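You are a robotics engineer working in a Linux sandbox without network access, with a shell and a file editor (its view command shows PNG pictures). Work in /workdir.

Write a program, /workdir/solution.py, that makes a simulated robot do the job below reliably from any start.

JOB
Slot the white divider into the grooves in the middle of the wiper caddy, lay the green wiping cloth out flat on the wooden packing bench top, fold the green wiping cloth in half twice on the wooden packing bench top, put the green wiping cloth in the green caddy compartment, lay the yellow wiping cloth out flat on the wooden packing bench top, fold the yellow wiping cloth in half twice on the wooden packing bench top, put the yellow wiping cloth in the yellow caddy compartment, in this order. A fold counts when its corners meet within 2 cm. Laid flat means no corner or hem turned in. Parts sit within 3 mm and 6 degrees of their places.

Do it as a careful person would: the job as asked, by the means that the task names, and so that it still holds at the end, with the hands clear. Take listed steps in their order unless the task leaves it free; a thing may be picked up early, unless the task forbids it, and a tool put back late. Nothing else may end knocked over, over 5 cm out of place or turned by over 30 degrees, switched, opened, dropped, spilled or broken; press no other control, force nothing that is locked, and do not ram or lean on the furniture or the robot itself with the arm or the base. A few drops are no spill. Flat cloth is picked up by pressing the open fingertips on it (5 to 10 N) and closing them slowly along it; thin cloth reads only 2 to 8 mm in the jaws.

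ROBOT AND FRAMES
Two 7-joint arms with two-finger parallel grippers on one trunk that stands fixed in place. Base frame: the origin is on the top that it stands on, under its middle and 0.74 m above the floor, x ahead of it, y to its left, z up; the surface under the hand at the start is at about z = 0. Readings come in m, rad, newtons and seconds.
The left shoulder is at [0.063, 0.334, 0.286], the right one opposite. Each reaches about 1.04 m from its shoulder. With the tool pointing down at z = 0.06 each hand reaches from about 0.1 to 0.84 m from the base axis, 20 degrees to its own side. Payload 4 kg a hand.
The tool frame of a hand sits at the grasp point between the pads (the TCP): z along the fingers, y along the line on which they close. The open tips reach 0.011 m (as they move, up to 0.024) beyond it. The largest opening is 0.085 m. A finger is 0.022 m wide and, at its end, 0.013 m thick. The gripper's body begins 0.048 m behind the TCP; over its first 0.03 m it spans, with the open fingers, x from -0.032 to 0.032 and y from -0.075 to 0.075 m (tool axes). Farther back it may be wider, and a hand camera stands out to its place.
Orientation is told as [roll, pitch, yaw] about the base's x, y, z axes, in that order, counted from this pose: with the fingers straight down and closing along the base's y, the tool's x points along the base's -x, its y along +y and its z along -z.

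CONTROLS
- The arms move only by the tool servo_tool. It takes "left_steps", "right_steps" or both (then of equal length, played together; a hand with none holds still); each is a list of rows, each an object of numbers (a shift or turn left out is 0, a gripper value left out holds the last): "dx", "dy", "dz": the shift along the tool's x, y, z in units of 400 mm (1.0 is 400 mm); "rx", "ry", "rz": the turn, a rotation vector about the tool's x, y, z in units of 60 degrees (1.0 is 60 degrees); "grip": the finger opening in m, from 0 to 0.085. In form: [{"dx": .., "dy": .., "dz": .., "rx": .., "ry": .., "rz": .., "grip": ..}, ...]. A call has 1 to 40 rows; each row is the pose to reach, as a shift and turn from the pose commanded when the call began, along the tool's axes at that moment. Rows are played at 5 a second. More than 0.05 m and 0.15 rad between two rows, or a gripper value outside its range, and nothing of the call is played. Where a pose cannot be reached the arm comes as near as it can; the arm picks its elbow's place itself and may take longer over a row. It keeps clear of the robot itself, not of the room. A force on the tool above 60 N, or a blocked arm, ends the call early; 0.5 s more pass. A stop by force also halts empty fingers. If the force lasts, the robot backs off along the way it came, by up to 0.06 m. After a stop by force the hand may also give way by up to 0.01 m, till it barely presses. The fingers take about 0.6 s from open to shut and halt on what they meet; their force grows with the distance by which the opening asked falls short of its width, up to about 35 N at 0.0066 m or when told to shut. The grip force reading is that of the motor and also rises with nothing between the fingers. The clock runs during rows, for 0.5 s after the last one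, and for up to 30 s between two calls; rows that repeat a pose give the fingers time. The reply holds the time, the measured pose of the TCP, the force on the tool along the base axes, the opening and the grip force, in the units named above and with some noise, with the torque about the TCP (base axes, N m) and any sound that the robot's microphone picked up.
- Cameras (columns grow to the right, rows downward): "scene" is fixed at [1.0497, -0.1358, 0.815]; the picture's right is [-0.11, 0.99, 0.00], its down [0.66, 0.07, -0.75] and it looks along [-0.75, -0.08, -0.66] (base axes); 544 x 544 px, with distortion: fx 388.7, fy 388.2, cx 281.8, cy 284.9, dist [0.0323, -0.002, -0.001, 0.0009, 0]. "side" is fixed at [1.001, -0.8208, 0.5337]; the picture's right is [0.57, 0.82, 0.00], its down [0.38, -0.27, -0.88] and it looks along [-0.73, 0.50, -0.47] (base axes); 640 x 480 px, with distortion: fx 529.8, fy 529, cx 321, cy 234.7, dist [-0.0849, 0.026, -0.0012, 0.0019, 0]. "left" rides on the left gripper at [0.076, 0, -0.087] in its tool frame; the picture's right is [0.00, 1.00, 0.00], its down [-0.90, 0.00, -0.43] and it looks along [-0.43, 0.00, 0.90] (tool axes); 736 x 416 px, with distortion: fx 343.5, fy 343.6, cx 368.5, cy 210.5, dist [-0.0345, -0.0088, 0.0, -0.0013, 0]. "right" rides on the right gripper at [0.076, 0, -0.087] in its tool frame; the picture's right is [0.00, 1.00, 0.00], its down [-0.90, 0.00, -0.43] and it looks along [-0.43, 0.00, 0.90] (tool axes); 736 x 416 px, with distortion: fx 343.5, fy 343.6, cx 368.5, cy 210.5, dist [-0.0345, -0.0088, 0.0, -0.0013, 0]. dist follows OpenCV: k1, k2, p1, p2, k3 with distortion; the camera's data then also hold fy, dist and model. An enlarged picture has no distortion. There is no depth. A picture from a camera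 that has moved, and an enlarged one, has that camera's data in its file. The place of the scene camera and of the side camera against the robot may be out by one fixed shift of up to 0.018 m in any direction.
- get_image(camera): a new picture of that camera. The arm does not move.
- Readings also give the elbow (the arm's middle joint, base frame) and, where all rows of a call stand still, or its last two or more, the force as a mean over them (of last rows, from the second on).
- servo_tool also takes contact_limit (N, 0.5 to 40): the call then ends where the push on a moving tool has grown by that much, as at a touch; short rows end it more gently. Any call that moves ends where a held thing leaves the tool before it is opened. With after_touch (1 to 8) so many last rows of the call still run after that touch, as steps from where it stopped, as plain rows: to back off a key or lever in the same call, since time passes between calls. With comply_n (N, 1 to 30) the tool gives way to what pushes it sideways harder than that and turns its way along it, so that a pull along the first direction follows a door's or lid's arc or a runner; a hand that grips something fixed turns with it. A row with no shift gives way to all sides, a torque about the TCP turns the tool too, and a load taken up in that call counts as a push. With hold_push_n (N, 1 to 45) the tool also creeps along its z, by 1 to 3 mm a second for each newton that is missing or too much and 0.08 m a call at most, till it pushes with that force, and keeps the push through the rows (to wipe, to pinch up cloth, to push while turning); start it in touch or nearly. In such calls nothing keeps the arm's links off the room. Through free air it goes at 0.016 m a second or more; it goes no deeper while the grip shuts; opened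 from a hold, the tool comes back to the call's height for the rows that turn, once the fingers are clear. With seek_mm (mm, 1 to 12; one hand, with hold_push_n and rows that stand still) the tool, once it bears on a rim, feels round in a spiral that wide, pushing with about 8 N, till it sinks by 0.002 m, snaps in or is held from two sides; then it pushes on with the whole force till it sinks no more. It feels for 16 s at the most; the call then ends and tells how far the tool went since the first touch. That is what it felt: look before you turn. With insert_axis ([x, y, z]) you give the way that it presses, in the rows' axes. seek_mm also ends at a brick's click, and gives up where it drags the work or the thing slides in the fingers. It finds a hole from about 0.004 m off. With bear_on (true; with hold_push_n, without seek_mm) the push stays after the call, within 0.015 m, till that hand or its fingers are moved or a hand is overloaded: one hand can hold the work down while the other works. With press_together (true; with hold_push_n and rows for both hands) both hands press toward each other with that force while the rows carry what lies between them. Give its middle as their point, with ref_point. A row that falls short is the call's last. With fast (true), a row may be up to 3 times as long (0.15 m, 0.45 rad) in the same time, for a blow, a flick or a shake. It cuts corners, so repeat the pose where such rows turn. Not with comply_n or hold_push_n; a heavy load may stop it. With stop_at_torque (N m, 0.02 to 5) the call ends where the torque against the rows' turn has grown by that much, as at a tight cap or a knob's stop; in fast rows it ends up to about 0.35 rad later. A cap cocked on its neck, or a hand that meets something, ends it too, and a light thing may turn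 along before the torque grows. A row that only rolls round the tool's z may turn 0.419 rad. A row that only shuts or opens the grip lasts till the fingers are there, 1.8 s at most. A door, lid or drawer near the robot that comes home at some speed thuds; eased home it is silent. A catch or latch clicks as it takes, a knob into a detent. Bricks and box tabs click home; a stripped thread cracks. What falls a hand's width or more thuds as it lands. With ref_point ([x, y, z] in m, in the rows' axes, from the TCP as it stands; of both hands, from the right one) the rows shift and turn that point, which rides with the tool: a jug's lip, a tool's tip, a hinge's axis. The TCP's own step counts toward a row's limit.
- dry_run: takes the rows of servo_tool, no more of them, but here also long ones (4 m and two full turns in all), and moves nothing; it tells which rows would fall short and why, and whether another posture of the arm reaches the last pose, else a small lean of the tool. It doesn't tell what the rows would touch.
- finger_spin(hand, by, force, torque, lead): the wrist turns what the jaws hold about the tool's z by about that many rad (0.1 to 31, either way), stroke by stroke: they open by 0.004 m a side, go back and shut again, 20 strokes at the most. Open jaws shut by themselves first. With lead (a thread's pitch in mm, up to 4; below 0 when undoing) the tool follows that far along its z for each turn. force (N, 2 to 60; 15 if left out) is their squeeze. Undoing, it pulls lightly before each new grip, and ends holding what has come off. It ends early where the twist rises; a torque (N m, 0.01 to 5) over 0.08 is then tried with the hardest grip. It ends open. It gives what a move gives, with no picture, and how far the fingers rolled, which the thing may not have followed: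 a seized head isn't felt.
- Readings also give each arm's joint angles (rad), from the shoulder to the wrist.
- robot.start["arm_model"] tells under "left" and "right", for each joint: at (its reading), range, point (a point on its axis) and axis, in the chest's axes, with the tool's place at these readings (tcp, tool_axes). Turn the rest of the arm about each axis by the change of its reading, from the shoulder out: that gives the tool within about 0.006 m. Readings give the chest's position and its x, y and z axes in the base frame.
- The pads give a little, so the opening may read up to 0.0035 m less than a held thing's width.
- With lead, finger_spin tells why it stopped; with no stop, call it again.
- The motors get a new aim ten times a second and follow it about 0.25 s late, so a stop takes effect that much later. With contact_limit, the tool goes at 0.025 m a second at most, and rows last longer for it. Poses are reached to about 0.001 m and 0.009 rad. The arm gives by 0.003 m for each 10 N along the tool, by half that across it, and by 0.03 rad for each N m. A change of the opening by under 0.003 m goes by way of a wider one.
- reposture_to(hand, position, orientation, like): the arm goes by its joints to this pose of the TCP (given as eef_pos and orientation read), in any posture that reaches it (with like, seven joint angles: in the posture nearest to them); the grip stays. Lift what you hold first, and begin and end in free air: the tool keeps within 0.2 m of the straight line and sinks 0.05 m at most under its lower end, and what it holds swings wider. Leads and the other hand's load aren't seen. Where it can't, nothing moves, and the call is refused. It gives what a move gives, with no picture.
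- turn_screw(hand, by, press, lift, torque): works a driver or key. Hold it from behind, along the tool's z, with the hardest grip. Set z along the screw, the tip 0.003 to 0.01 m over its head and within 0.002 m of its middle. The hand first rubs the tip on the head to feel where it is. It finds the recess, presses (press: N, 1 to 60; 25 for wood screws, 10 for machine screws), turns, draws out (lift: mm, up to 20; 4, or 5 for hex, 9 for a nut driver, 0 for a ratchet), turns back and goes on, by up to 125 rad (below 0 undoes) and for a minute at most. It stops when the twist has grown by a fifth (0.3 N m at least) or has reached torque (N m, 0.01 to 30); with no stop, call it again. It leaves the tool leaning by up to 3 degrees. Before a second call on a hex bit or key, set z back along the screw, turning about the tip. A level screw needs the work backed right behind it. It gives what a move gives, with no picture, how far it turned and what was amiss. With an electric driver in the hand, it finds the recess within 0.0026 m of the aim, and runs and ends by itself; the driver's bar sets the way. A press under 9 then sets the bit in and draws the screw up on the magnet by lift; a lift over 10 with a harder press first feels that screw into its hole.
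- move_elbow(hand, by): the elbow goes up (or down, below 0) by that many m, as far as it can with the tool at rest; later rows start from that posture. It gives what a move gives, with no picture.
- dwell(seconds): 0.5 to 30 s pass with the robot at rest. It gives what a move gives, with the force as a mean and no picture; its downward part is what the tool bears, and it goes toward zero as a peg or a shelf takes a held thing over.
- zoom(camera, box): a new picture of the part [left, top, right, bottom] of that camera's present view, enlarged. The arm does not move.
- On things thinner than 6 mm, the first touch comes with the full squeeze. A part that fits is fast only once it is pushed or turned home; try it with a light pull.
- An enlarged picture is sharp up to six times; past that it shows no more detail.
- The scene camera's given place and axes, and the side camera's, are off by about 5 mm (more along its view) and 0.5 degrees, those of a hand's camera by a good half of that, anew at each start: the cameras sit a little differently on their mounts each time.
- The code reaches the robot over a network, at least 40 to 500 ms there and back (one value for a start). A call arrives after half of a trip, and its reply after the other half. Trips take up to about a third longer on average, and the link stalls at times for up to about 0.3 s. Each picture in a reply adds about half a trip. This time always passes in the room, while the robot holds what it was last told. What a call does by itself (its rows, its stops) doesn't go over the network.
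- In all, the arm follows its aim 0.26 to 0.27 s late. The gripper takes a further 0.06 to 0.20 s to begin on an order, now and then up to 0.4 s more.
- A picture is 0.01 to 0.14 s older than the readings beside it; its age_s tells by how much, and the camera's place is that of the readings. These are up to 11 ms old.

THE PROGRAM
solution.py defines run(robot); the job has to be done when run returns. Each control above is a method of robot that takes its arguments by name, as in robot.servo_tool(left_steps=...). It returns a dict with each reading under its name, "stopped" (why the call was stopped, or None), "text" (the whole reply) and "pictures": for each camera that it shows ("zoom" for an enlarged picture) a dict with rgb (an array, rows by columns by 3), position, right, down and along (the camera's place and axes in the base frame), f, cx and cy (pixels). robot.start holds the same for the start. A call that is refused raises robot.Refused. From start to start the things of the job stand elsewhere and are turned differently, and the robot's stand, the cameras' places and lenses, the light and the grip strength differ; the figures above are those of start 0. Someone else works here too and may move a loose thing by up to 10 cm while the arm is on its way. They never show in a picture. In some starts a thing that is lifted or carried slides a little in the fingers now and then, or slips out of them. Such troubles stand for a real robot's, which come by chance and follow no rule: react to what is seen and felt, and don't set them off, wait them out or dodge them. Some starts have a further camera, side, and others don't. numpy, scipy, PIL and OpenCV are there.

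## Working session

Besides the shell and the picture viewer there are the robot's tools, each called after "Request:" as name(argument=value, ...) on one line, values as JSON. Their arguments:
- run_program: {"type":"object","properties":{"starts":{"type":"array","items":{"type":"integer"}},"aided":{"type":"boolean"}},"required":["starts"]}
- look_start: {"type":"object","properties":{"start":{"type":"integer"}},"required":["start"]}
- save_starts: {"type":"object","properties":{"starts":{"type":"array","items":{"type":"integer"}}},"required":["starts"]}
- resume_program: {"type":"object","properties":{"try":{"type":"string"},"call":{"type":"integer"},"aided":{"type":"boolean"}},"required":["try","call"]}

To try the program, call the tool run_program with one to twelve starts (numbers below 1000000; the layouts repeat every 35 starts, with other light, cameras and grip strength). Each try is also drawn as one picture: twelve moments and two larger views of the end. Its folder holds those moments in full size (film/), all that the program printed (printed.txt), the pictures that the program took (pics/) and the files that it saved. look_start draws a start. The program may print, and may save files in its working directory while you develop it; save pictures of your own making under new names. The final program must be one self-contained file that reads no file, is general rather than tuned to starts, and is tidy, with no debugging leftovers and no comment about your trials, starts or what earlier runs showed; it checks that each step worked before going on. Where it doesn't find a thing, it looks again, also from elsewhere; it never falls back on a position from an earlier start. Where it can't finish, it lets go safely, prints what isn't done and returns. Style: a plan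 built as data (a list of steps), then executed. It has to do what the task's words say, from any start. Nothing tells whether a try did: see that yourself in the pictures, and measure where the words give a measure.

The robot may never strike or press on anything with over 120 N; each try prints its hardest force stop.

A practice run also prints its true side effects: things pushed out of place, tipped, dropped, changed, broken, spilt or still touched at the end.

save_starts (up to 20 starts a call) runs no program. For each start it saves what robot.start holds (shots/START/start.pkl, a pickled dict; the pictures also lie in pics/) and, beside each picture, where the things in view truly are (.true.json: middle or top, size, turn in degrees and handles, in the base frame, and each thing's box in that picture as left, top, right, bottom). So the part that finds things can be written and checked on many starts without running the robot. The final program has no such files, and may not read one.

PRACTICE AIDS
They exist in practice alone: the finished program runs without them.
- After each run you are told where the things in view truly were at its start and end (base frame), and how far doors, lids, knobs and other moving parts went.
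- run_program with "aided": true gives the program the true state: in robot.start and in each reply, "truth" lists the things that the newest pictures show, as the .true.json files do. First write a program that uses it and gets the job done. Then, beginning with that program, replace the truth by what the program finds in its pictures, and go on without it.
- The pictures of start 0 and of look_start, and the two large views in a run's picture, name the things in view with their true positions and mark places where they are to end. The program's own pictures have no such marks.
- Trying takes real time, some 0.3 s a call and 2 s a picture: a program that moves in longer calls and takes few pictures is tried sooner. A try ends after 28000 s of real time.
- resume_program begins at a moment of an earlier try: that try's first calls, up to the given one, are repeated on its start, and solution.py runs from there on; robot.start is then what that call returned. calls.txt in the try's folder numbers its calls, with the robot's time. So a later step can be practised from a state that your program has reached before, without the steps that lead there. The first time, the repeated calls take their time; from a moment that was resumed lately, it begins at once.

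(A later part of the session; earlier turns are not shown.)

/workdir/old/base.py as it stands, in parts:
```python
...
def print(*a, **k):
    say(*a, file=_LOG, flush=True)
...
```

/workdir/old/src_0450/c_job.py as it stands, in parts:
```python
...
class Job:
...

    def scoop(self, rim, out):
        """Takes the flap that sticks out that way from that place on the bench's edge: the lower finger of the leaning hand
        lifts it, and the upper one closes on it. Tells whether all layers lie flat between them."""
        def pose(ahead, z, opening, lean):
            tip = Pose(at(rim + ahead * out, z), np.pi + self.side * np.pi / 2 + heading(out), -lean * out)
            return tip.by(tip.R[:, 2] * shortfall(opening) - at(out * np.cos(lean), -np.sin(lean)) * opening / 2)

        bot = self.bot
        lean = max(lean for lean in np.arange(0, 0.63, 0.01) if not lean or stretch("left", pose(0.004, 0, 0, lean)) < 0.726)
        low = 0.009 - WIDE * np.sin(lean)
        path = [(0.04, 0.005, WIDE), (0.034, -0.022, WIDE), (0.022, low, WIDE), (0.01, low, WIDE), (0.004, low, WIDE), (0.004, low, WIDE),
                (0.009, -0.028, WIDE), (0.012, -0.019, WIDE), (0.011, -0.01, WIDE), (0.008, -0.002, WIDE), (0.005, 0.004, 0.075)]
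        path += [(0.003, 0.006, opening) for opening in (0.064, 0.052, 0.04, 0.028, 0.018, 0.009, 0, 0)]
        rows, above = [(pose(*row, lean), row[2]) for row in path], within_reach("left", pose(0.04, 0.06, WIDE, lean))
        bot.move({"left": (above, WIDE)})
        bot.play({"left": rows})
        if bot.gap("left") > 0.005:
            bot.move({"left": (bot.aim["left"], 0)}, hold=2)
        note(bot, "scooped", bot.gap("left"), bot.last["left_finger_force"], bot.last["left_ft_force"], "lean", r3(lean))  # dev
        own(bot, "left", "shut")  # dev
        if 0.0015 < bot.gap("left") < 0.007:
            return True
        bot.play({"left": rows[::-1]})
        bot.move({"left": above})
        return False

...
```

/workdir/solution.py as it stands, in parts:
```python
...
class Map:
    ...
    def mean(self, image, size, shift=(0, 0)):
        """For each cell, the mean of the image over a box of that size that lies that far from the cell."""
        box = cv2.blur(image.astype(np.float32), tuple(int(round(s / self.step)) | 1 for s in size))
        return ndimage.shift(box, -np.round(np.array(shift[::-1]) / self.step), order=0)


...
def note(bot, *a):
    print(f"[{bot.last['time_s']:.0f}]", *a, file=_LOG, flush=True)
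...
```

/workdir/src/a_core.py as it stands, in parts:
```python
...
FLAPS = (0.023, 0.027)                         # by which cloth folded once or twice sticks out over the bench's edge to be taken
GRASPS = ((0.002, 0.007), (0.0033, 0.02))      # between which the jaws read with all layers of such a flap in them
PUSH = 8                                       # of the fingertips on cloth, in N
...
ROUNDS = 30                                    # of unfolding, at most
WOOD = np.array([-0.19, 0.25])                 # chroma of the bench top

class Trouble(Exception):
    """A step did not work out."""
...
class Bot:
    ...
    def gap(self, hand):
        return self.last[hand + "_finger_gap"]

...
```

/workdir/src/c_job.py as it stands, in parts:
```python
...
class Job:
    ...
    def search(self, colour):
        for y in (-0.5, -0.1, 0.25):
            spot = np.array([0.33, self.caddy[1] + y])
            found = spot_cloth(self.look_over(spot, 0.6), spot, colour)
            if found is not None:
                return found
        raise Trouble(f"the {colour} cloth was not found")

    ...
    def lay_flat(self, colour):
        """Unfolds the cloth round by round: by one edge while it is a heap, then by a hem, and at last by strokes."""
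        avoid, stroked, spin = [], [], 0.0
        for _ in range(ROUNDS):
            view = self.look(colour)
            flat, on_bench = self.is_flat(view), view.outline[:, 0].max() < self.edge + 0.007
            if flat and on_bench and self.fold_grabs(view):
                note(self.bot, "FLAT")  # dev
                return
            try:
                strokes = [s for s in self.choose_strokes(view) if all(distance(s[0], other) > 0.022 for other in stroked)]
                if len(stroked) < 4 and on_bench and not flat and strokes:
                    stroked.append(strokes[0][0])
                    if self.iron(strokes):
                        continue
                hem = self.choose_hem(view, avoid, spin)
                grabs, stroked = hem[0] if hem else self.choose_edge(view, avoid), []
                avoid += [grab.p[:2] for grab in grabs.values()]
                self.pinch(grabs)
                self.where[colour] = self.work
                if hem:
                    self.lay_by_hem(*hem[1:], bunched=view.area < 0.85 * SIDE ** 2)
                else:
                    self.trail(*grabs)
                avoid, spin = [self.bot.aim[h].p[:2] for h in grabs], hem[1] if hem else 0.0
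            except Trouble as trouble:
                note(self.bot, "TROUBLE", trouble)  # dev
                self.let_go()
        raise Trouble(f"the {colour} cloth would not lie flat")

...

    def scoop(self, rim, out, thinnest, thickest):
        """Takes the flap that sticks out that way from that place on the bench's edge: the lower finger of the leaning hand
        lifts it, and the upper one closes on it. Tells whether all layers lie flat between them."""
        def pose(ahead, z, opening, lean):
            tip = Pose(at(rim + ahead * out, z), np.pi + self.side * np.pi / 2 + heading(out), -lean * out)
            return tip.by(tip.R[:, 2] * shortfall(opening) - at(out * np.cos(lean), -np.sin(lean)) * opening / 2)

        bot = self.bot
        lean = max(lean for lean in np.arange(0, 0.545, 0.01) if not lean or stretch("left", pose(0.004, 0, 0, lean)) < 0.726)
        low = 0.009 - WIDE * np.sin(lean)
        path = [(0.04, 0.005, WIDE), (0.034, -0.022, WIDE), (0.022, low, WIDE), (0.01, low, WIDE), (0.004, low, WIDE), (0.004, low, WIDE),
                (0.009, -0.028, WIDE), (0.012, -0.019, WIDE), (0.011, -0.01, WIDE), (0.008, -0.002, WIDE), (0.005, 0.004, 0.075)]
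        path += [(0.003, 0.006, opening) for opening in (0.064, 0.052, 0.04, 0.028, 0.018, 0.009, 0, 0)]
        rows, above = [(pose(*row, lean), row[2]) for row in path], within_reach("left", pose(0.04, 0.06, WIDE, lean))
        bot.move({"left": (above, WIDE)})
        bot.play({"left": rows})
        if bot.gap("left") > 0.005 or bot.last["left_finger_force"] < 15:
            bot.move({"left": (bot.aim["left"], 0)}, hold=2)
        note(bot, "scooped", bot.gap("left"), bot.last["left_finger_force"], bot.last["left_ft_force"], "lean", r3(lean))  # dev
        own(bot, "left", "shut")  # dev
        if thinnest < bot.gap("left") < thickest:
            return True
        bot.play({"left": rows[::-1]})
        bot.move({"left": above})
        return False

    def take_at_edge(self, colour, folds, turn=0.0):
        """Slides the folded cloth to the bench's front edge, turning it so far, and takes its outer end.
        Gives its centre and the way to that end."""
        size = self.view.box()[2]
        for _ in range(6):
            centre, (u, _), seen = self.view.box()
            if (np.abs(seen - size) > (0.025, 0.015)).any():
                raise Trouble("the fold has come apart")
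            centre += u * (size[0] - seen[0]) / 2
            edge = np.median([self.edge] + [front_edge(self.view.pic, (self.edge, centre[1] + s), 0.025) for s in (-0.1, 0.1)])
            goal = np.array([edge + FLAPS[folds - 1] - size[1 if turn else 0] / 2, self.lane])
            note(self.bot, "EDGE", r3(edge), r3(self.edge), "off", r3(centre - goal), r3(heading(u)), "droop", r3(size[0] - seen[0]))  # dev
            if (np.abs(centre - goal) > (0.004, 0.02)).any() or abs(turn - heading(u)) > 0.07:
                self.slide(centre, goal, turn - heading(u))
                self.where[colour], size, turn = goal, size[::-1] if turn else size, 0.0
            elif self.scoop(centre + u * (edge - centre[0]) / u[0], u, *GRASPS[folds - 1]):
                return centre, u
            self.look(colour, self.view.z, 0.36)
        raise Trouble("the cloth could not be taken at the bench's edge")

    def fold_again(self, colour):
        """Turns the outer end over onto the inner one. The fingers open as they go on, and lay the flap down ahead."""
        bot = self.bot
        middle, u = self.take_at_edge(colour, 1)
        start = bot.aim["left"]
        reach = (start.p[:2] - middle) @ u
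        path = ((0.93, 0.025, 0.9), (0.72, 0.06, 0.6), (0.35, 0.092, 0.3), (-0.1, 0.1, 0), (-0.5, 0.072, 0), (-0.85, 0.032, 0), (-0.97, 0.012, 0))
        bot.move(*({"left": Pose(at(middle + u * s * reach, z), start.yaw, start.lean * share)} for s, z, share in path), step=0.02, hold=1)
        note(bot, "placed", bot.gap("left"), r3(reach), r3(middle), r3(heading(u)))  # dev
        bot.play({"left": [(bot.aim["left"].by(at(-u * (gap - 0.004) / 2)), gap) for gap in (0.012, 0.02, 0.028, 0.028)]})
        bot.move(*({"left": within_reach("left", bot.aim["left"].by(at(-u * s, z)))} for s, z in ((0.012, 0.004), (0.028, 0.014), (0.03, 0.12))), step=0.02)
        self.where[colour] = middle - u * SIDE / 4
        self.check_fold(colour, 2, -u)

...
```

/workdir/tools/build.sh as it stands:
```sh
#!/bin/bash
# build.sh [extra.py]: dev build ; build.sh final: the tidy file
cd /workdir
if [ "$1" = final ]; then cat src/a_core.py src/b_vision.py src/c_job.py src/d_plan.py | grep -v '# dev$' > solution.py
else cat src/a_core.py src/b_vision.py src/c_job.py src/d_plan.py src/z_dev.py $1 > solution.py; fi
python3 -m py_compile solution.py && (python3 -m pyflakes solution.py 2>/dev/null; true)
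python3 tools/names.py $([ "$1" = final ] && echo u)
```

View /workdir/view/a.png

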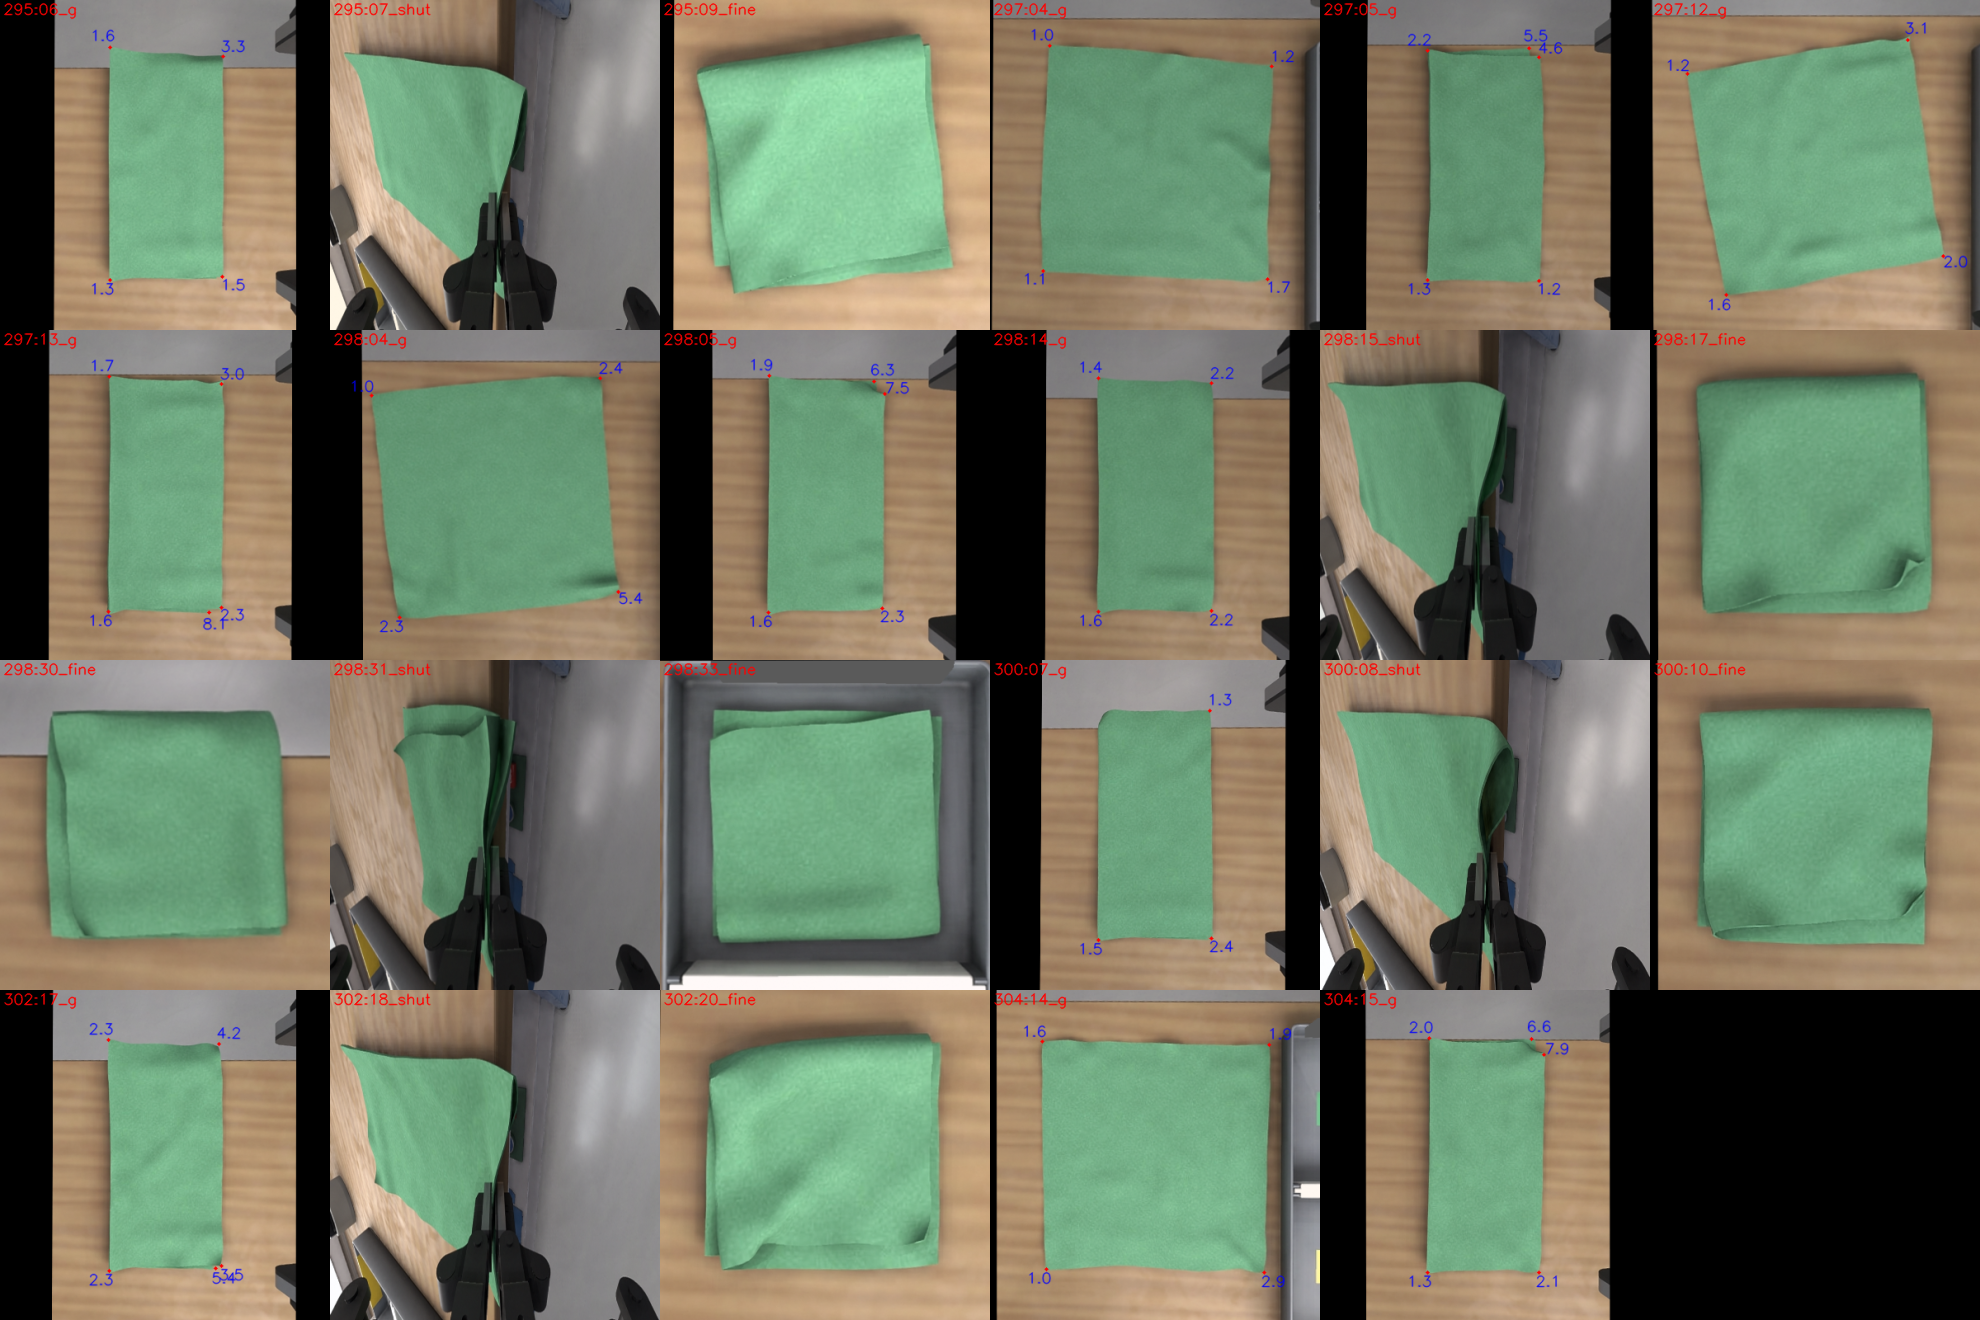

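View /workdir/view/b.png

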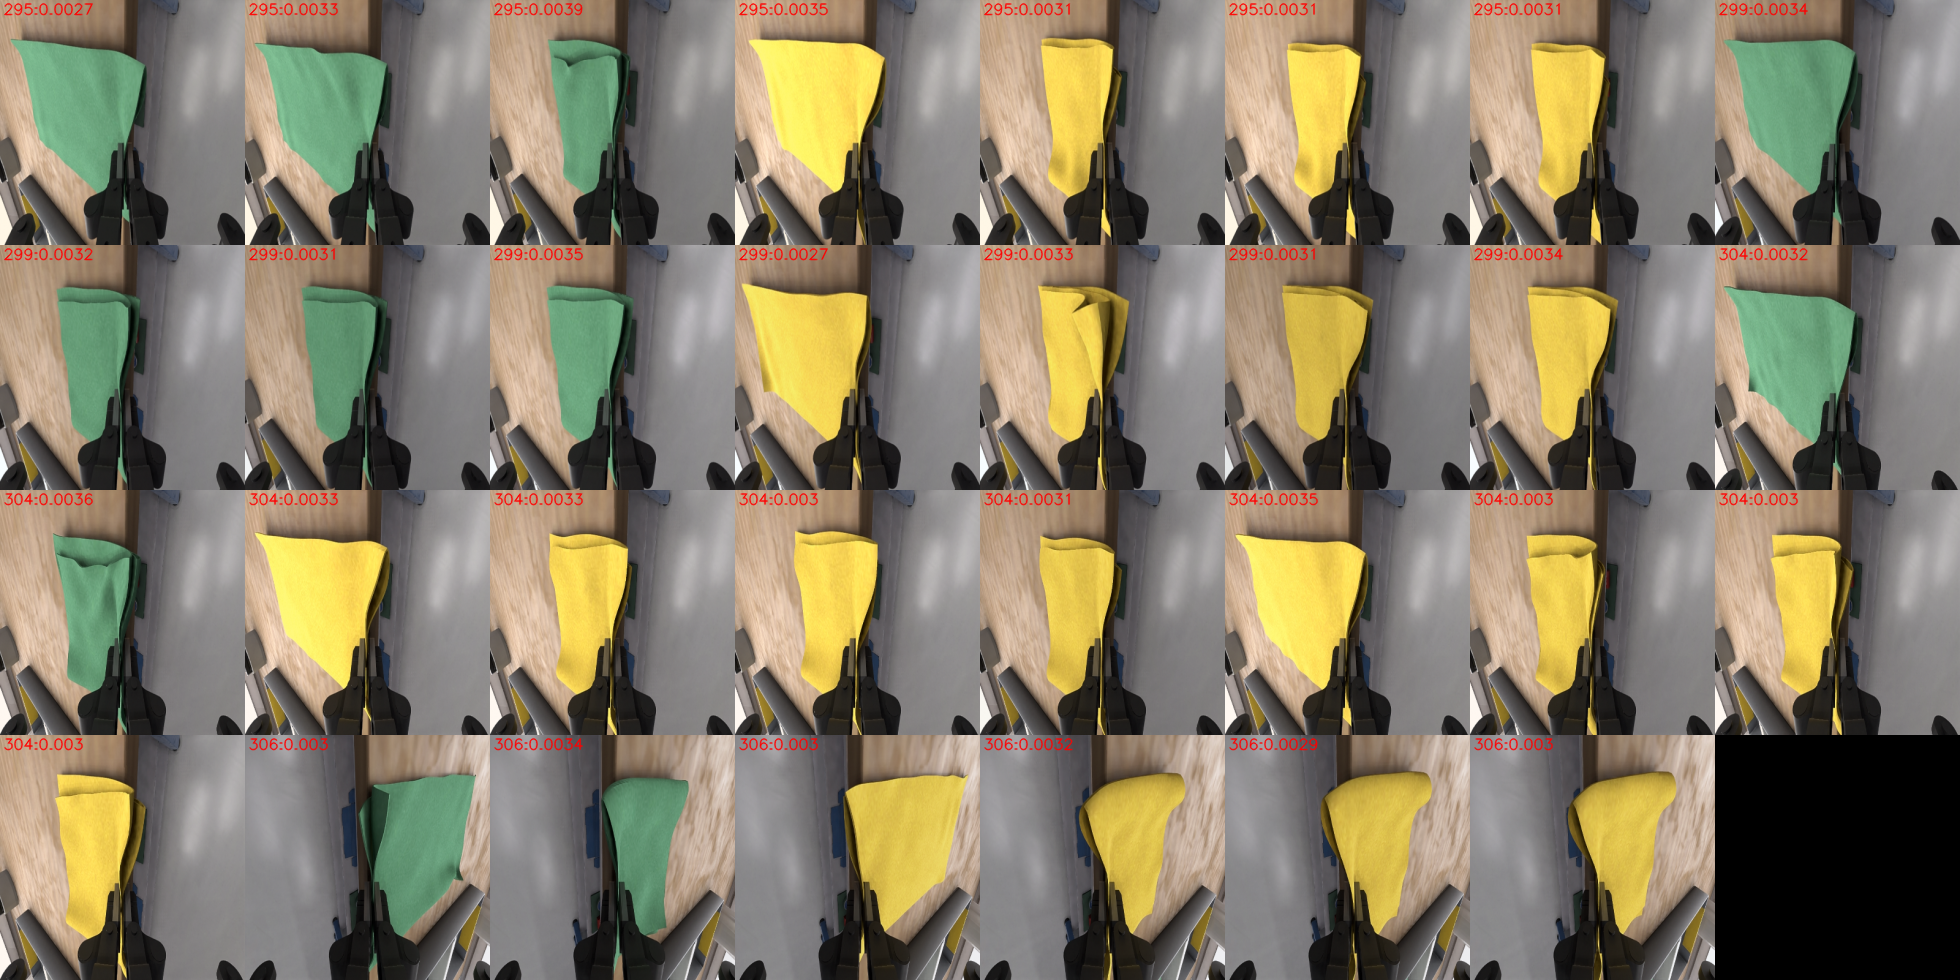

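```bash
cd /workdir; cat > /tmp/t8.py <<'E'
import glob,re,numpy as np
for run in (113,115):
  for col in ('green','yellow'):
    R=[]
    for d in glob.glob(f'runs/{run}_start*'):
        step=''
        for l in open(d+'/log.txt'):
            if 'STEP' in l: step=l
            m=re.search(r'FOLD 2 extra \[(.*?), (.*?)\] overhang (\S+) gap (\S+) top (\S+)',l)
            if m and 'again' in step and col in step: R.append([float(x) for x in m.groups()])
    R=np.array(R); print(run,col,len(R),np.median(R,0),R.mean(0).round(4))
E
python3 /tmp/t8.py
cp -r src old/src_0750
cat > /tmp/e1.py <<'E'
import re
def sub(f,a,b):
    s=open(f).read(); assert s.count(a)==1,(a,s.count(a)); open(f,'w').write(s.replace(a,b))
A,C,D='src/a_core.py','src/c_job.py','src/d_plan.py'
sub(A,"GRASPS = ((0.002, 0.007), (0.0033, 0.02))      # between","GRASP = (0.002, 0.007)                         # between")
sub(A,"WOOD = np.array","PATIENCE = 1800                                # seconds after which no further round is begun\nWOOD = np.array")
sub(C,"def scoop(self, rim, out, thinnest, thickest):","def scoop(self, rim, out):")
sub(C,'if thinnest < bot.gap("left") < thickest:','if GRASP[0] < bot.gap("left") < GRASP[1]:')
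sub(C,", u, *GRASPS[folds - 1]):",", u):")
sub(C,"""                note(self.bot, "FLAT")  # dev
                return
""","""                note(self.bot, "FLAT")  # dev
                return
            if self.bot.last["time_s"] > PATIENCE:
                raise Trouble("it has taken too long")
""")
E
python3 /tmp/e1.py; tools/build.sh final; grep -n "note(\|mark(\|draw(\|own(\|fine(\|open(" solution.py; wc -l solution.py
```

```text
113 green 15 [0.003 0.002 0.004 0.005 0.008] [0.0032 0.0021 0.0041 0.0044 0.0086]
113 yellow 12 [0.003  0.001  0.0035 0.0025 0.008 ] [0.0029 0.0014 0.0036 0.0044 0.0105]
115 green 17 [0.004 0.001 0.006 0.007 0.011] [0.0043 0.0019 0.0065 0.0078 0.0119]
115 yellow 10 [0.0035 0.002  0.0045 0.     0.0065] [0.0042 0.0025 0.006  0.004  0.007 ]
undefined set() set()
unused {None, '__init__', '_'} set()
693:        pic = self.look_down("right", self.caddy, 0.4, self.angle + np.pi / 2)
708:        pic = self.look_down("left", self.caddy, 0.34, self.angle - np.pi / 2)
713:        pic = self.look_down("left", self.caddy, 0.55, 0)
722:    def look_down(self, hand, spot, height, facing, box=None):
732:            return self.look_down("left", spot, height, np.pi / 2 if spot[1] < 0.3 else 0, box)
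733:        return self.look_down("right", spot, height, 0, box)
775:            pic = self.look_down("left", self.caddy + shift, 0.55, 0)
1286 solution.py
```

```bash
cd /workdir; sed -i 's/(-0.97, 0.012, 0))/(-0.95, 0.012, 0))/' src/c_job.py; tools/build.sh final; grep -n "0.95, 0.012\|GRASP\|PATIENCE" solution.py; python3 -c "import solution; print(len(solution.PLAN))"; cp solution.py old/final_0751.py
```

```text
undefined set() set()
unused {None, '_', '__init__'} set()
29:GRASP = (0.002, 0.007)                         # between which the jaws read with all layers of such a flap in them
34:PATIENCE = 1800                                # seconds after which no further round is begun
1025:            if self.bot.last["time_s"] > PATIENCE:
1197:        if GRASP[0] < bot.gap("left") < GRASP[1]:
1228:        path = ((0.93, 0.025, 0.9), (0.72, 0.06, 0.6), (0.35, 0.092, 0.3), (-0.1, 0.1, 0), (-0.5, 0.072, 0), (-0.85, 0.032, 0), (-0.95, 0.012, 0))
10
```

Request:
run_program(starts=[420,421,423,434,443,447,448,450,451,452,453,454], aided=false)

```text
start 420: the program ran to its end; ended at 1845 s after 686 calls; force stops 1, the hardest at 60 N; side effects: none; picture: runs/116_start420/film.png
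truly, at the start (base frame, m): white divider middle [0.409, 0.117, 0.018], turned -48.0 degrees; green wiping cloth middle [0.433, -0.722, 0.016]; wooden packing bench top top [0.17, -0.225, 0.0], turned -90.0 degrees; green caddy compartment top [0.44, -0.085, 0.004], turned 90.0 degrees; yellow wiping cloth middle [0.128, -0.664, 0.022]; yellow caddy compartment top [0.25, -0.085, 0.004], turned 90.0 degrees; wiper caddy middle [0.345, -0.085, 0.02], turned 90.0 degrees
truly, at the end (base frame, m): white divider middle [0.345, -0.087, 0.022], turned -90.0 degrees; green wiping cloth middle [0.341, 0.21, 0.008]; wooden packing bench top top [0.17, -0.225, 0.0], turned -90.0 degrees; green caddy compartment top [0.44, -0.086, 0.004], turned 90.0 degrees; yellow wiping cloth middle [0.128, -0.664, 0.022]; yellow caddy compartment top [0.25, -0.085, 0.004], turned 90.0 degrees; short black tube middle [0.261, 0.53, 0.063], turned 90.0 degrees
truly, parts that move: filler tool head slides from 0 (shut) to 40 (open) mm: 0 at the start, 0 to 0 on the way, 0 at the end
Could not fold the green cloth in half again: the corners do not meet.
Could not fold the green cloth in half again: the corners do not meet.
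Could not fold the green cloth in half again: the corners do not meet.
Could not put the green cloth in its compartment: the corners do not meet.
Could not fold the green cloth in half again: the corners do not meet.
Could not lay the green cloth out flat: it has taken too long.
Could not lay the green cloth out flat: it has taken too long.
Not done: lay the green cloth out flat
Not done: fold the green cloth in half
Not done: fold the green cloth in half again
Not done: put the green cloth in its compartment
Not done: lay the yellow cloth out flat
Not done: fold the yellow cloth in half
Not done: fold the yellow cloth in half again
Not done: put the yellow cloth in its compartment

start 421: the program ran to its end; ended at 1830 s after 649 calls; force stops 1, the hardest at 60 N; side effects: none; picture: runs/116_start421/film.png
truly, at the start (base frame, m): white divider middle [0.487, 0.121, 0.018], turned 96.0 degrees; green wiping cloth middle [0.454, -0.647, 0.015]; wooden packing bench top top [0.17, -0.225, 0.0], turned -90.0 degrees; green caddy compartment top [0.44, -0.085, 0.004], turned 90.0 degrees; yellow wiping cloth middle [0.125, -0.607, 0.021]; yellow caddy compartment top [0.25, -0.085, 0.004], turned 90.0 degrees; wiper caddy middle [0.345, -0.085, 0.02], turned 90.0 degrees
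truly, at the end (base frame, m): white divider middle [0.344, -0.085, 0.022], turned 90.0 degrees; green wiping cloth middle [0.442, -0.082, 0.008]; wooden packing bench top top [0.17, -0.225, 0.0], turned -90.0 degrees; green caddy compartment top [0.439, -0.084, 0.004], turned 90.0 degrees; yellow wiping cloth middle [0.25, -0.085, 0.009]; yellow caddy compartment top [0.249, -0.084, 0.004], turned 90.0 degrees; short black tube middle [0.261, 0.53, 0.063], turned 90.0 degrees; filler tool head middle [0.139, 0.65, 0.249], slid to 0.0 (shut 0.0, open 0.04); short silver tube middle [0.203, 0.53, 0.063], turned 90.0 degrees
truly, parts that move: filler tool head slides from 0 (shut) to 40 (open) mm: 0 at the start, 0 to 0 on the way, 0 at the end; filler carriage slides from 0 (shut) to 407 (open) mm: 0 at the start, 0 to 0 on the way, 0 at the end
Could not fold the green cloth in half again: the corners do not meet.
Could not fold the yellow cloth in half: the corners do not meet.
Could not fold the yellow cloth in half again: the corners do not meet.
Could not put the yellow cloth in its compartment: the corners do not meet.
Could not lay the yellow cloth out flat: it has taken too long.
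Could not lay the yellow cloth out flat: it has taken too long.
Not done: lay the yellow cloth out flat
Not done: fold the yellow cloth in half
Not done: fold the yellow cloth in half again
Not done: put the yellow cloth in its compartment

start 423: the program ran to its end; ended at 596 s after 240 calls; force stops 0; side effects: none; picture: runs/116_start423/film.png
truly, at the start (base frame, m): white divider middle [0.333, 0.166, 0.018], turned -176.0 degrees; green wiping cloth middle [0.449, -0.617, 0.018]; wooden packing bench top top [0.17, -0.225, 0.0], turned -90.0 degrees; green caddy compartment top [0.44, -0.085, 0.004], turned 90.0 degrees; yellow wiping cloth middle [0.128, -0.624, 0.021]; yellow caddy compartment top [0.25, -0.085, 0.004], turned 90.0 degrees; wiper caddy middle [0.345, -0.085, 0.02], turned 90.0 degrees
truly, at the end (base frame, m): white divider middle [0.335, 0.167, 0.018], turned -176.0 degrees; green wiping cloth middle [0.449, -0.617, 0.018]; wooden packing bench top top [0.17, -0.225, 0.0], turned -90.0 degrees; green caddy compartment top [0.401, 0.034, 0.004], turned 84.0 degrees; yellow wiping cloth middle [0.128, -0.624, 0.021]; yellow caddy compartment top [0.212, 0.053, 0.004], turned 84.0 degrees; short black tube middle [0.261, 0.53, 0.063], turned 90.0 degrees; filler tool head middle [0.139, 0.65, 0.249], slid to 0.0 (shut 0.0, open 0.04); short silver tube middle [0.203, 0.53, 0.063], turned 90.0 degrees
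truly, parts that move: filler tool head slides from 0 (shut) to 40 (open) mm: 0 at the start, 0 to 0 on the way, 0 at the end
Could not slot the divider into the caddy: the divider did not go down in its grooves.
Could not slot the divider into the caddy: the fingers met something on their way to the divider.
Could not slot the divider into the caddy: the fingers met something on their way to the divider.
Could not slot the divider into the caddy: the fingers met something on their way to the divider.
Could not slot the divider into the caddy: the fingers met something on their way to the divider.
Could not slot the divider into the caddy: the fingers met something on their way to the divider.
Could not slot the divider into the caddy: the fingers met something on their way to the divider.
Could not slot the divider into the caddy: the fingers met something on their way to the divider.
Could not slot the divider into the caddy: the fingers met something on their way to the divider.
Not done: slot the divider into the caddy
Not done: lay the green cloth out flat
Not done: fold the green cloth in half
Not done: fold the green cloth in half again
Not done: put the green cloth in its compartment
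Not done: lay the yellow cloth out flat
Not done: fold the yellow cloth in half
Not done: fold the yellow cloth in half again
Not done: put the yellow cloth in its compartment

start 434: the program ran to its end; ended at 1150 s after 415 calls; force stops 0; side effects: none; picture: runs/116_start434/film.png
truly, at the start (base frame, m): white divider middle [0.321, 0.529, 0.018], turned -72.0 degrees; green wiping cloth middle [0.409, -0.253, 0.019]; wooden packing bench top top [0.17, 0.175, 0.0], turned -90.0 degrees; green caddy compartment top [0.44, 0.315, 0.004], turned 90.0 degrees; yellow wiping cloth middle [0.167, -0.218, 0.018]; yellow caddy compartment top [0.25, 0.315, 0.004], turned 90.0 degrees; wiper caddy middle [0.345, 0.315, 0.02], turned 90.0 degrees
truly, at the end (base frame, m): white divider middle [0.345, 0.317, 0.022], turned 90.0 degrees; green wiping cloth middle [0.44, 0.322, 0.008]; wooden packing bench top top [0.17, 0.175, 0.0], turned -90.0 degrees; green caddy compartment top [0.44, 0.318, 0.004], turned 90.0 degrees; yellow wiping cloth middle [0.244, 0.323, 0.008]; yellow caddy compartment top [0.25, 0.317, 0.004], turned 90.0 degrees; wiper caddy middle [0.345, 0.318, 0.02], turned 90.0 degrees

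start 443: the program ran to its end; ended at 1856 s after 650 calls; force stops 0; side effects: none; picture: runs/116_start443/film.png
truly, at the start (base frame, m): white divider middle [0.36, 0.569, 0.018], turned -45.0 degrees; green wiping cloth middle [0.43, -0.197, 0.018]; wooden packing bench top top [0.17, 0.175, 0.0], turned -90.0 degrees; green caddy compartment top [0.44, 0.315, 0.004], turned 90.0 degrees; yellow wiping cloth middle [0.182, -0.196, 0.021]; yellow caddy compartment top [0.25, 0.315, 0.004], turned 90.0 degrees; wiper caddy middle [0.345, 0.315, 0.02], turned 90.0 degrees
truly, at the end (base frame, m): white divider middle [0.346, 0.315, 0.022], turned -90.0 degrees; green wiping cloth middle [0.44, 0.31, 0.008]; wooden packing bench top top [0.17, 0.175, 0.0], turned -90.0 degrees; green caddy compartment top [0.441, 0.315, 0.004], turned 90.0 degrees; yellow wiping cloth middle [0.248, 0.318, 0.008]; yellow caddy compartment top [0.251, 0.315, 0.004], turned 90.0 degrees; wiper caddy middle [0.346, 0.315, 0.02], turned 90.0 degrees
Could not fold the green cloth in half again: the corners do not meet.

start 447: the program ran to its end; ended at 856 s after 312 calls; force stops 0; side effects: none; picture: runs/116_start447/film.png
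truly, at the start (base frame, m): white divider middle [0.37, 0.167, 0.018], turned 30.0 degrees; green wiping cloth middle [0.432, -0.688, 0.017]; wooden packing bench top top [0.17, -0.225, 0.0], turned -90.0 degrees; green caddy compartment top [0.44, -0.085, 0.004], turned 90.0 degrees; yellow wiping cloth middle [0.107, -0.611, 0.023]; yellow caddy compartment top [0.25, -0.085, 0.004], turned 90.0 degrees; wiper caddy middle [0.345, -0.085, 0.02], turned 90.0 degrees
truly, at the end (base frame, m): white divider middle [0.343, -0.084, 0.022], turned -90.0 degrees; green wiping cloth middle [0.439, -0.088, 0.008]; wooden packing bench top top [0.17, -0.225, 0.0], turned -90.0 degrees; green caddy compartment top [0.439, -0.083, 0.004], turned 90.0 degrees; yellow wiping cloth middle [0.25, -0.09, 0.008]; yellow caddy compartment top [0.249, -0.083, 0.004], turned 90.0 degrees; wiper caddy middle [0.344, -0.083, 0.02], turned 90.0 degrees; short black tube middle [0.261, 0.53, 0.063], turned 90.0 degrees; filler tool head middle [0.139, 0.65, 0.249], slid to 0.0 (shut 0.0, open 0.04); short silver tube middle [0.203, 0.53, 0.063], turned 90.0 degrees
truly, parts that move: filler tool head slides from 0 (shut) to 40 (open) mm: 0 at the start, 0 to 0 on the way, 0 at the end; filler carriage slides from 0 (shut) to 407 (open) mm: 0 at the start, 0 to 0 on the way, 0 at the end

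start 448: the program ran to its end; ended at 1104 s after 348 calls; force stops 0; side effects: none; picture: runs/116_start448/film.png
truly, at the start (base frame, m): white divider middle [0.324, 0.087, 0.018], turned -13.0 degrees; green wiping cloth middle [0.392, -0.674, 0.016]; wooden packing bench top top [0.17, -0.225, 0.0], turned -90.0 degrees; green caddy compartment top [0.44, -0.085, 0.004], turned 90.0 degrees; yellow wiping cloth middle [0.138, -0.586, 0.018]; yellow caddy compartment top [0.25, -0.085, 0.004], turned 90.0 degrees; wiper caddy middle [0.345, -0.085, 0.02], turned 90.0 degrees
truly, at the end (base frame, m): white divider middle [0.346, -0.084, 0.022], turned -90.0 degrees; green wiping cloth middle [0.443, -0.08, 0.008]; wooden packing bench top top [0.17, -0.225, 0.0], turned -90.0 degrees; green caddy compartment top [0.44, -0.083, 0.004], turned 90.0 degrees; yellow wiping cloth middle [0.254, -0.078, 0.008]; yellow caddy compartment top [0.25, -0.083, 0.004], turned 90.0 degrees; wiper caddy middle [0.345, -0.083, 0.02], turned 90.0 degrees; short black tube middle [0.261, 0.53, 0.063], turned 90.0 degrees; filler tool head middle [0.139, 0.65, 0.249], slid to 0.0 (shut 0.0, open 0.04); short silver tube middle [0.203, 0.53, 0.063], turned 90.0 degrees
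truly, parts that move: filler tool head slides from 0 (shut) to 40 (open) mm: 0 at the start, 0 to 0 on the way, 0 at the end; filler carriage slides from 0 (shut) to 407 (open) mm: 0 at the start, 0 to 0 on the way, 0 at the end
Could not fold the yellow cloth in half: a pinch missed the cloth.

start 450: the program ran to its end; ended at 1857 s after 642 calls; force stops 0; side effects: none; picture: runs/116_start450/film.png
truly, at the start (base frame, m): white divider middle [0.436, 0.085, 0.018], turned 10.0 degrees; green wiping cloth middle [0.41, -0.649, 0.015]; wooden packing bench top top [0.17, -0.225, 0.0], turned -90.0 degrees; green caddy compartment top [0.44, -0.085, 0.004], turned 90.0 degrees; yellow wiping cloth middle [0.139, -0.611, 0.021]; yellow caddy compartment top [0.25, -0.085, 0.004], turned 90.0 degrees; wiper caddy middle [0.345, -0.085, 0.02], turned 90.0 degrees
truly, at the end (base frame, m): white divider middle [0.345, -0.085, 0.022], turned -90.0 degrees; green wiping cloth middle [0.441, -0.08, 0.008]; wooden packing bench top top [0.17, -0.225, 0.0], turned -90.0 degrees; green caddy compartment top [0.44, -0.085, 0.004], turned 90.0 degrees; yellow wiping cloth middle [0.438, 0.149, 0.006]; yellow caddy compartment top [0.25, -0.085, 0.004], turned 90.0 degrees; short black tube middle [0.261, 0.53, 0.063], turned 90.0 degrees; filler tool head middle [0.139, 0.65, 0.249], slid to 0.0 (shut 0.0, open 0.04); short silver tube middle [0.203, 0.53, 0.063], turned 90.0 degrees
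truly, parts that move: filler tool head slides from 0 (shut) to 40 (open) mm: 0 at the start, 0 to 0 on the way, 0 at the end
Could not fold the green cloth in half again: the corners do not meet.
Could not put the yellow cloth in its compartment: the corners do not meet.
Could not lay the yellow cloth out flat: it has taken too long.
Could not lay the yellow cloth out flat: it has taken too long.
Not done: lay the yellow cloth out flat
Not done: fold the yellow cloth in half
Not done: fold the yellow cloth in half again
Not done: put the yellow cloth in its compartment

start 451: the program ran to its end; ended at 1024 s after 342 calls; force stops 0; side effects: none; picture: runs/116_start451/film.png
truly, at the start (base frame, m): white divider middle [0.341, 0.109, 0.018], turned 126.0 degrees; green wiping cloth middle [0.376, -0.626, 0.017]; wooden packing bench top top [0.17, -0.225, 0.0], turned -90.0 degrees; green caddy compartment top [0.44, -0.085, 0.004], turned 90.0 degrees; yellow wiping cloth middle [0.103, -0.629, 0.019]; yellow caddy compartment top [0.25, -0.085, 0.004], turned 90.0 degrees; wiper caddy middle [0.345, -0.085, 0.02], turned 90.0 degrees
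truly, at the end (base frame, m): white divider middle [0.344, -0.084, 0.022], turned 90.0 degrees; green wiping cloth middle [0.438, -0.078, 0.008]; wooden packing bench top top [0.17, -0.225, 0.0], turned -90.0 degrees; green caddy compartment top [0.44, -0.084, 0.004], turned 90.0 degrees; yellow wiping cloth middle [0.251, -0.091, 0.008]; yellow caddy compartment top [0.25, -0.084, 0.004], turned 90.0 degrees; wiper caddy middle [0.345, -0.084, 0.02], turned 90.0 degrees

start 452: the program ran to its end; ended at 820 s after 311 calls; force stops 0; side effects: none; picture: runs/116_start452/film.png
truly, at the start (base frame, m): white divider middle [0.447, 0.088, 0.018], turned 179.0 degrees; green wiping cloth middle [0.395, -0.618, 0.02]; wooden packing bench top top [0.17, -0.225, 0.0], turned -90.0 degrees; green caddy compartment top [0.44, -0.085, 0.004], turned 90.0 degrees; yellow wiping cloth middle [0.099, -0.671, 0.022]; yellow caddy compartment top [0.25, -0.085, 0.004], turned 90.0 degrees; wiper caddy middle [0.345, -0.085, 0.02], turned 90.0 degrees
truly, at the end (base frame, m): white divider middle [0.344, -0.083, 0.022], turned 90.0 degrees; green wiping cloth middle [0.439, -0.095, 0.008]; wooden packing bench top top [0.17, -0.225, 0.0], turned -90.0 degrees; green caddy compartment top [0.439, -0.083, 0.004], turned 90.0 degrees; yellow wiping cloth middle [0.248, -0.092, 0.008]; yellow caddy compartment top [0.249, -0.082, 0.004], turned 90.0 degrees; wiper caddy middle [0.344, -0.083, 0.02], turned 90.0 degrees; short black tube middle [0.261, 0.53, 0.063], turned 90.0 degrees; filler tool head middle [0.139, 0.65, 0.249], slid to 0.0 (shut 0.0, open 0.04); short silver tube middle [0.203, 0.53, 0.063], turned 90.0 degrees
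truly, parts that move: filler tool head slides from 0 (shut) to 40 (open) mm: 0 at the start, 0 to 0 on the way, 0 at the end; filler carriage slides from 0 (shut) to 407 (open) mm: 0 at the start, 0 to 0 on the way, 0 at the end

start 453: the program ran to its end; ended at 1817 s after 622 calls; force stops 0; side effects: none; picture: runs/116_start453/film.png
truly, at the start (base frame, m): white divider middle [0.352, 0.124, 0.018], turned -154.0 degrees; green wiping cloth middle [0.388, -0.601, 0.021]; wooden packing bench top top [0.17, -0.225, 0.0], turned -90.0 degrees; green caddy compartment top [0.44, -0.085, 0.004], turned 90.0 degrees; yellow wiping cloth middle [0.109, -0.629, 0.019]; yellow caddy compartment top [0.25, -0.085, 0.004], turned 90.0 degrees; wiper caddy middle [0.345, -0.085, 0.02], turned 90.0 degrees; white crossbar middle [0.402, -0.007, -0.199], turned 86.0 degrees; white crossbar middle [0.402, -0.059, -0.199], turned 93.0 degrees; white crossbar middle [0.402, 0.045, -0.199], turned 90.0 degrees
truly, at the end (base frame, m): white divider middle [0.345, -0.085, 0.022], turned 90.0 degrees; green wiping cloth middle [0.44, -0.09, 0.008]; wooden packing bench top top [0.17, -0.225, 0.0], turned -90.0 degrees; green caddy compartment top [0.44, -0.084, 0.004], turned 90.0 degrees; yellow wiping cloth middle [0.418, 0.215, 0.003]; yellow caddy compartment top [0.25, -0.084, 0.004], turned 90.0 degrees; short black tube middle [0.261, 0.53, 0.063], turned 90.0 degrees; filler tool head middle [0.139, 0.65, 0.249], slid to 0.0 (shut 0.0, open 0.04); short silver tube middle [0.203, 0.53, 0.063], turned 90.0 degrees
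truly, parts that move: filler tool head slides from 0 (shut) to 40 (open) mm: 0 at the start, 0 to 0 on the way, 0 at the end; filler carriage slides from 0 (shut) to 407 (open) mm: 0 at the start, 0 to 0 on the way, 0 at the end
Could not lay the yellow cloth out flat: the yellow cloth would not lie flat.
Could not lay the yellow cloth out flat: it has taken too long.
Not done: lay the yellow cloth out flat
Not done: fold the yellow cloth in half
Not done: fold the yellow cloth in half again
Not done: put the yellow cloth in its compartment

start 454: the program ran to its end; ended at 1516 s after 546 calls; force stops 0; side effects: none; picture: runs/116_start454/film.png
truly, at the start (base frame, m): white divider middle [0.41, 0.1, 0.018], turned -31.0 degrees; green wiping cloth middle [0.396, -0.619, 0.02]; wooden packing bench top top [0.17, -0.225, 0.0], turned -90.0 degrees; green caddy compartment top [0.44, -0.085, 0.004], turned 90.0 degrees; yellow wiping cloth middle [0.142, -0.631, 0.021]; yellow caddy compartment top [0.25, -0.085, 0.004], turned 90.0 degrees; wiper caddy middle [0.345, -0.085, 0.02], turned 90.0 degrees
truly, at the end (base frame, m): white divider middle [0.346, -0.083, 0.022], turned -90.0 degrees; green wiping cloth middle [0.441, -0.091, 0.009]; wooden packing bench top top [0.17, -0.225, 0.0], turned -90.0 degrees; green caddy compartment top [0.441, -0.084, 0.004], turned 90.0 degrees; yellow wiping cloth middle [0.251, -0.092, 0.008]; yellow caddy compartment top [0.251, -0.083, 0.004], turned 90.0 degrees; wiper caddy middle [0.346, -0.083, 0.02], turned 90.0 degrees; short black tube middle [0.261, 0.53, 0.063], turned 90.0 degrees; filler tool head middle [0.139, 0.65, 0.249], slid to 0.0 (shut 0.0, open 0.04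); short silver tube middle [0.203, 0.53, 0.063], turned 90.0 degrees
truly, parts that move: filler tool head slides from 0 (shut) to 40 (open) mm: 0 at the start, 0 to 0 on the way, 0 at the end; filler carriage slides from 0 (shut) to 407 (open) mm: 0 at the start, 0 to 0 on the way, 0 at the end
Could not fold the green cloth in half: the corners do not meet.
Could not fold the green cloth in half again: the corners do not meet.
```

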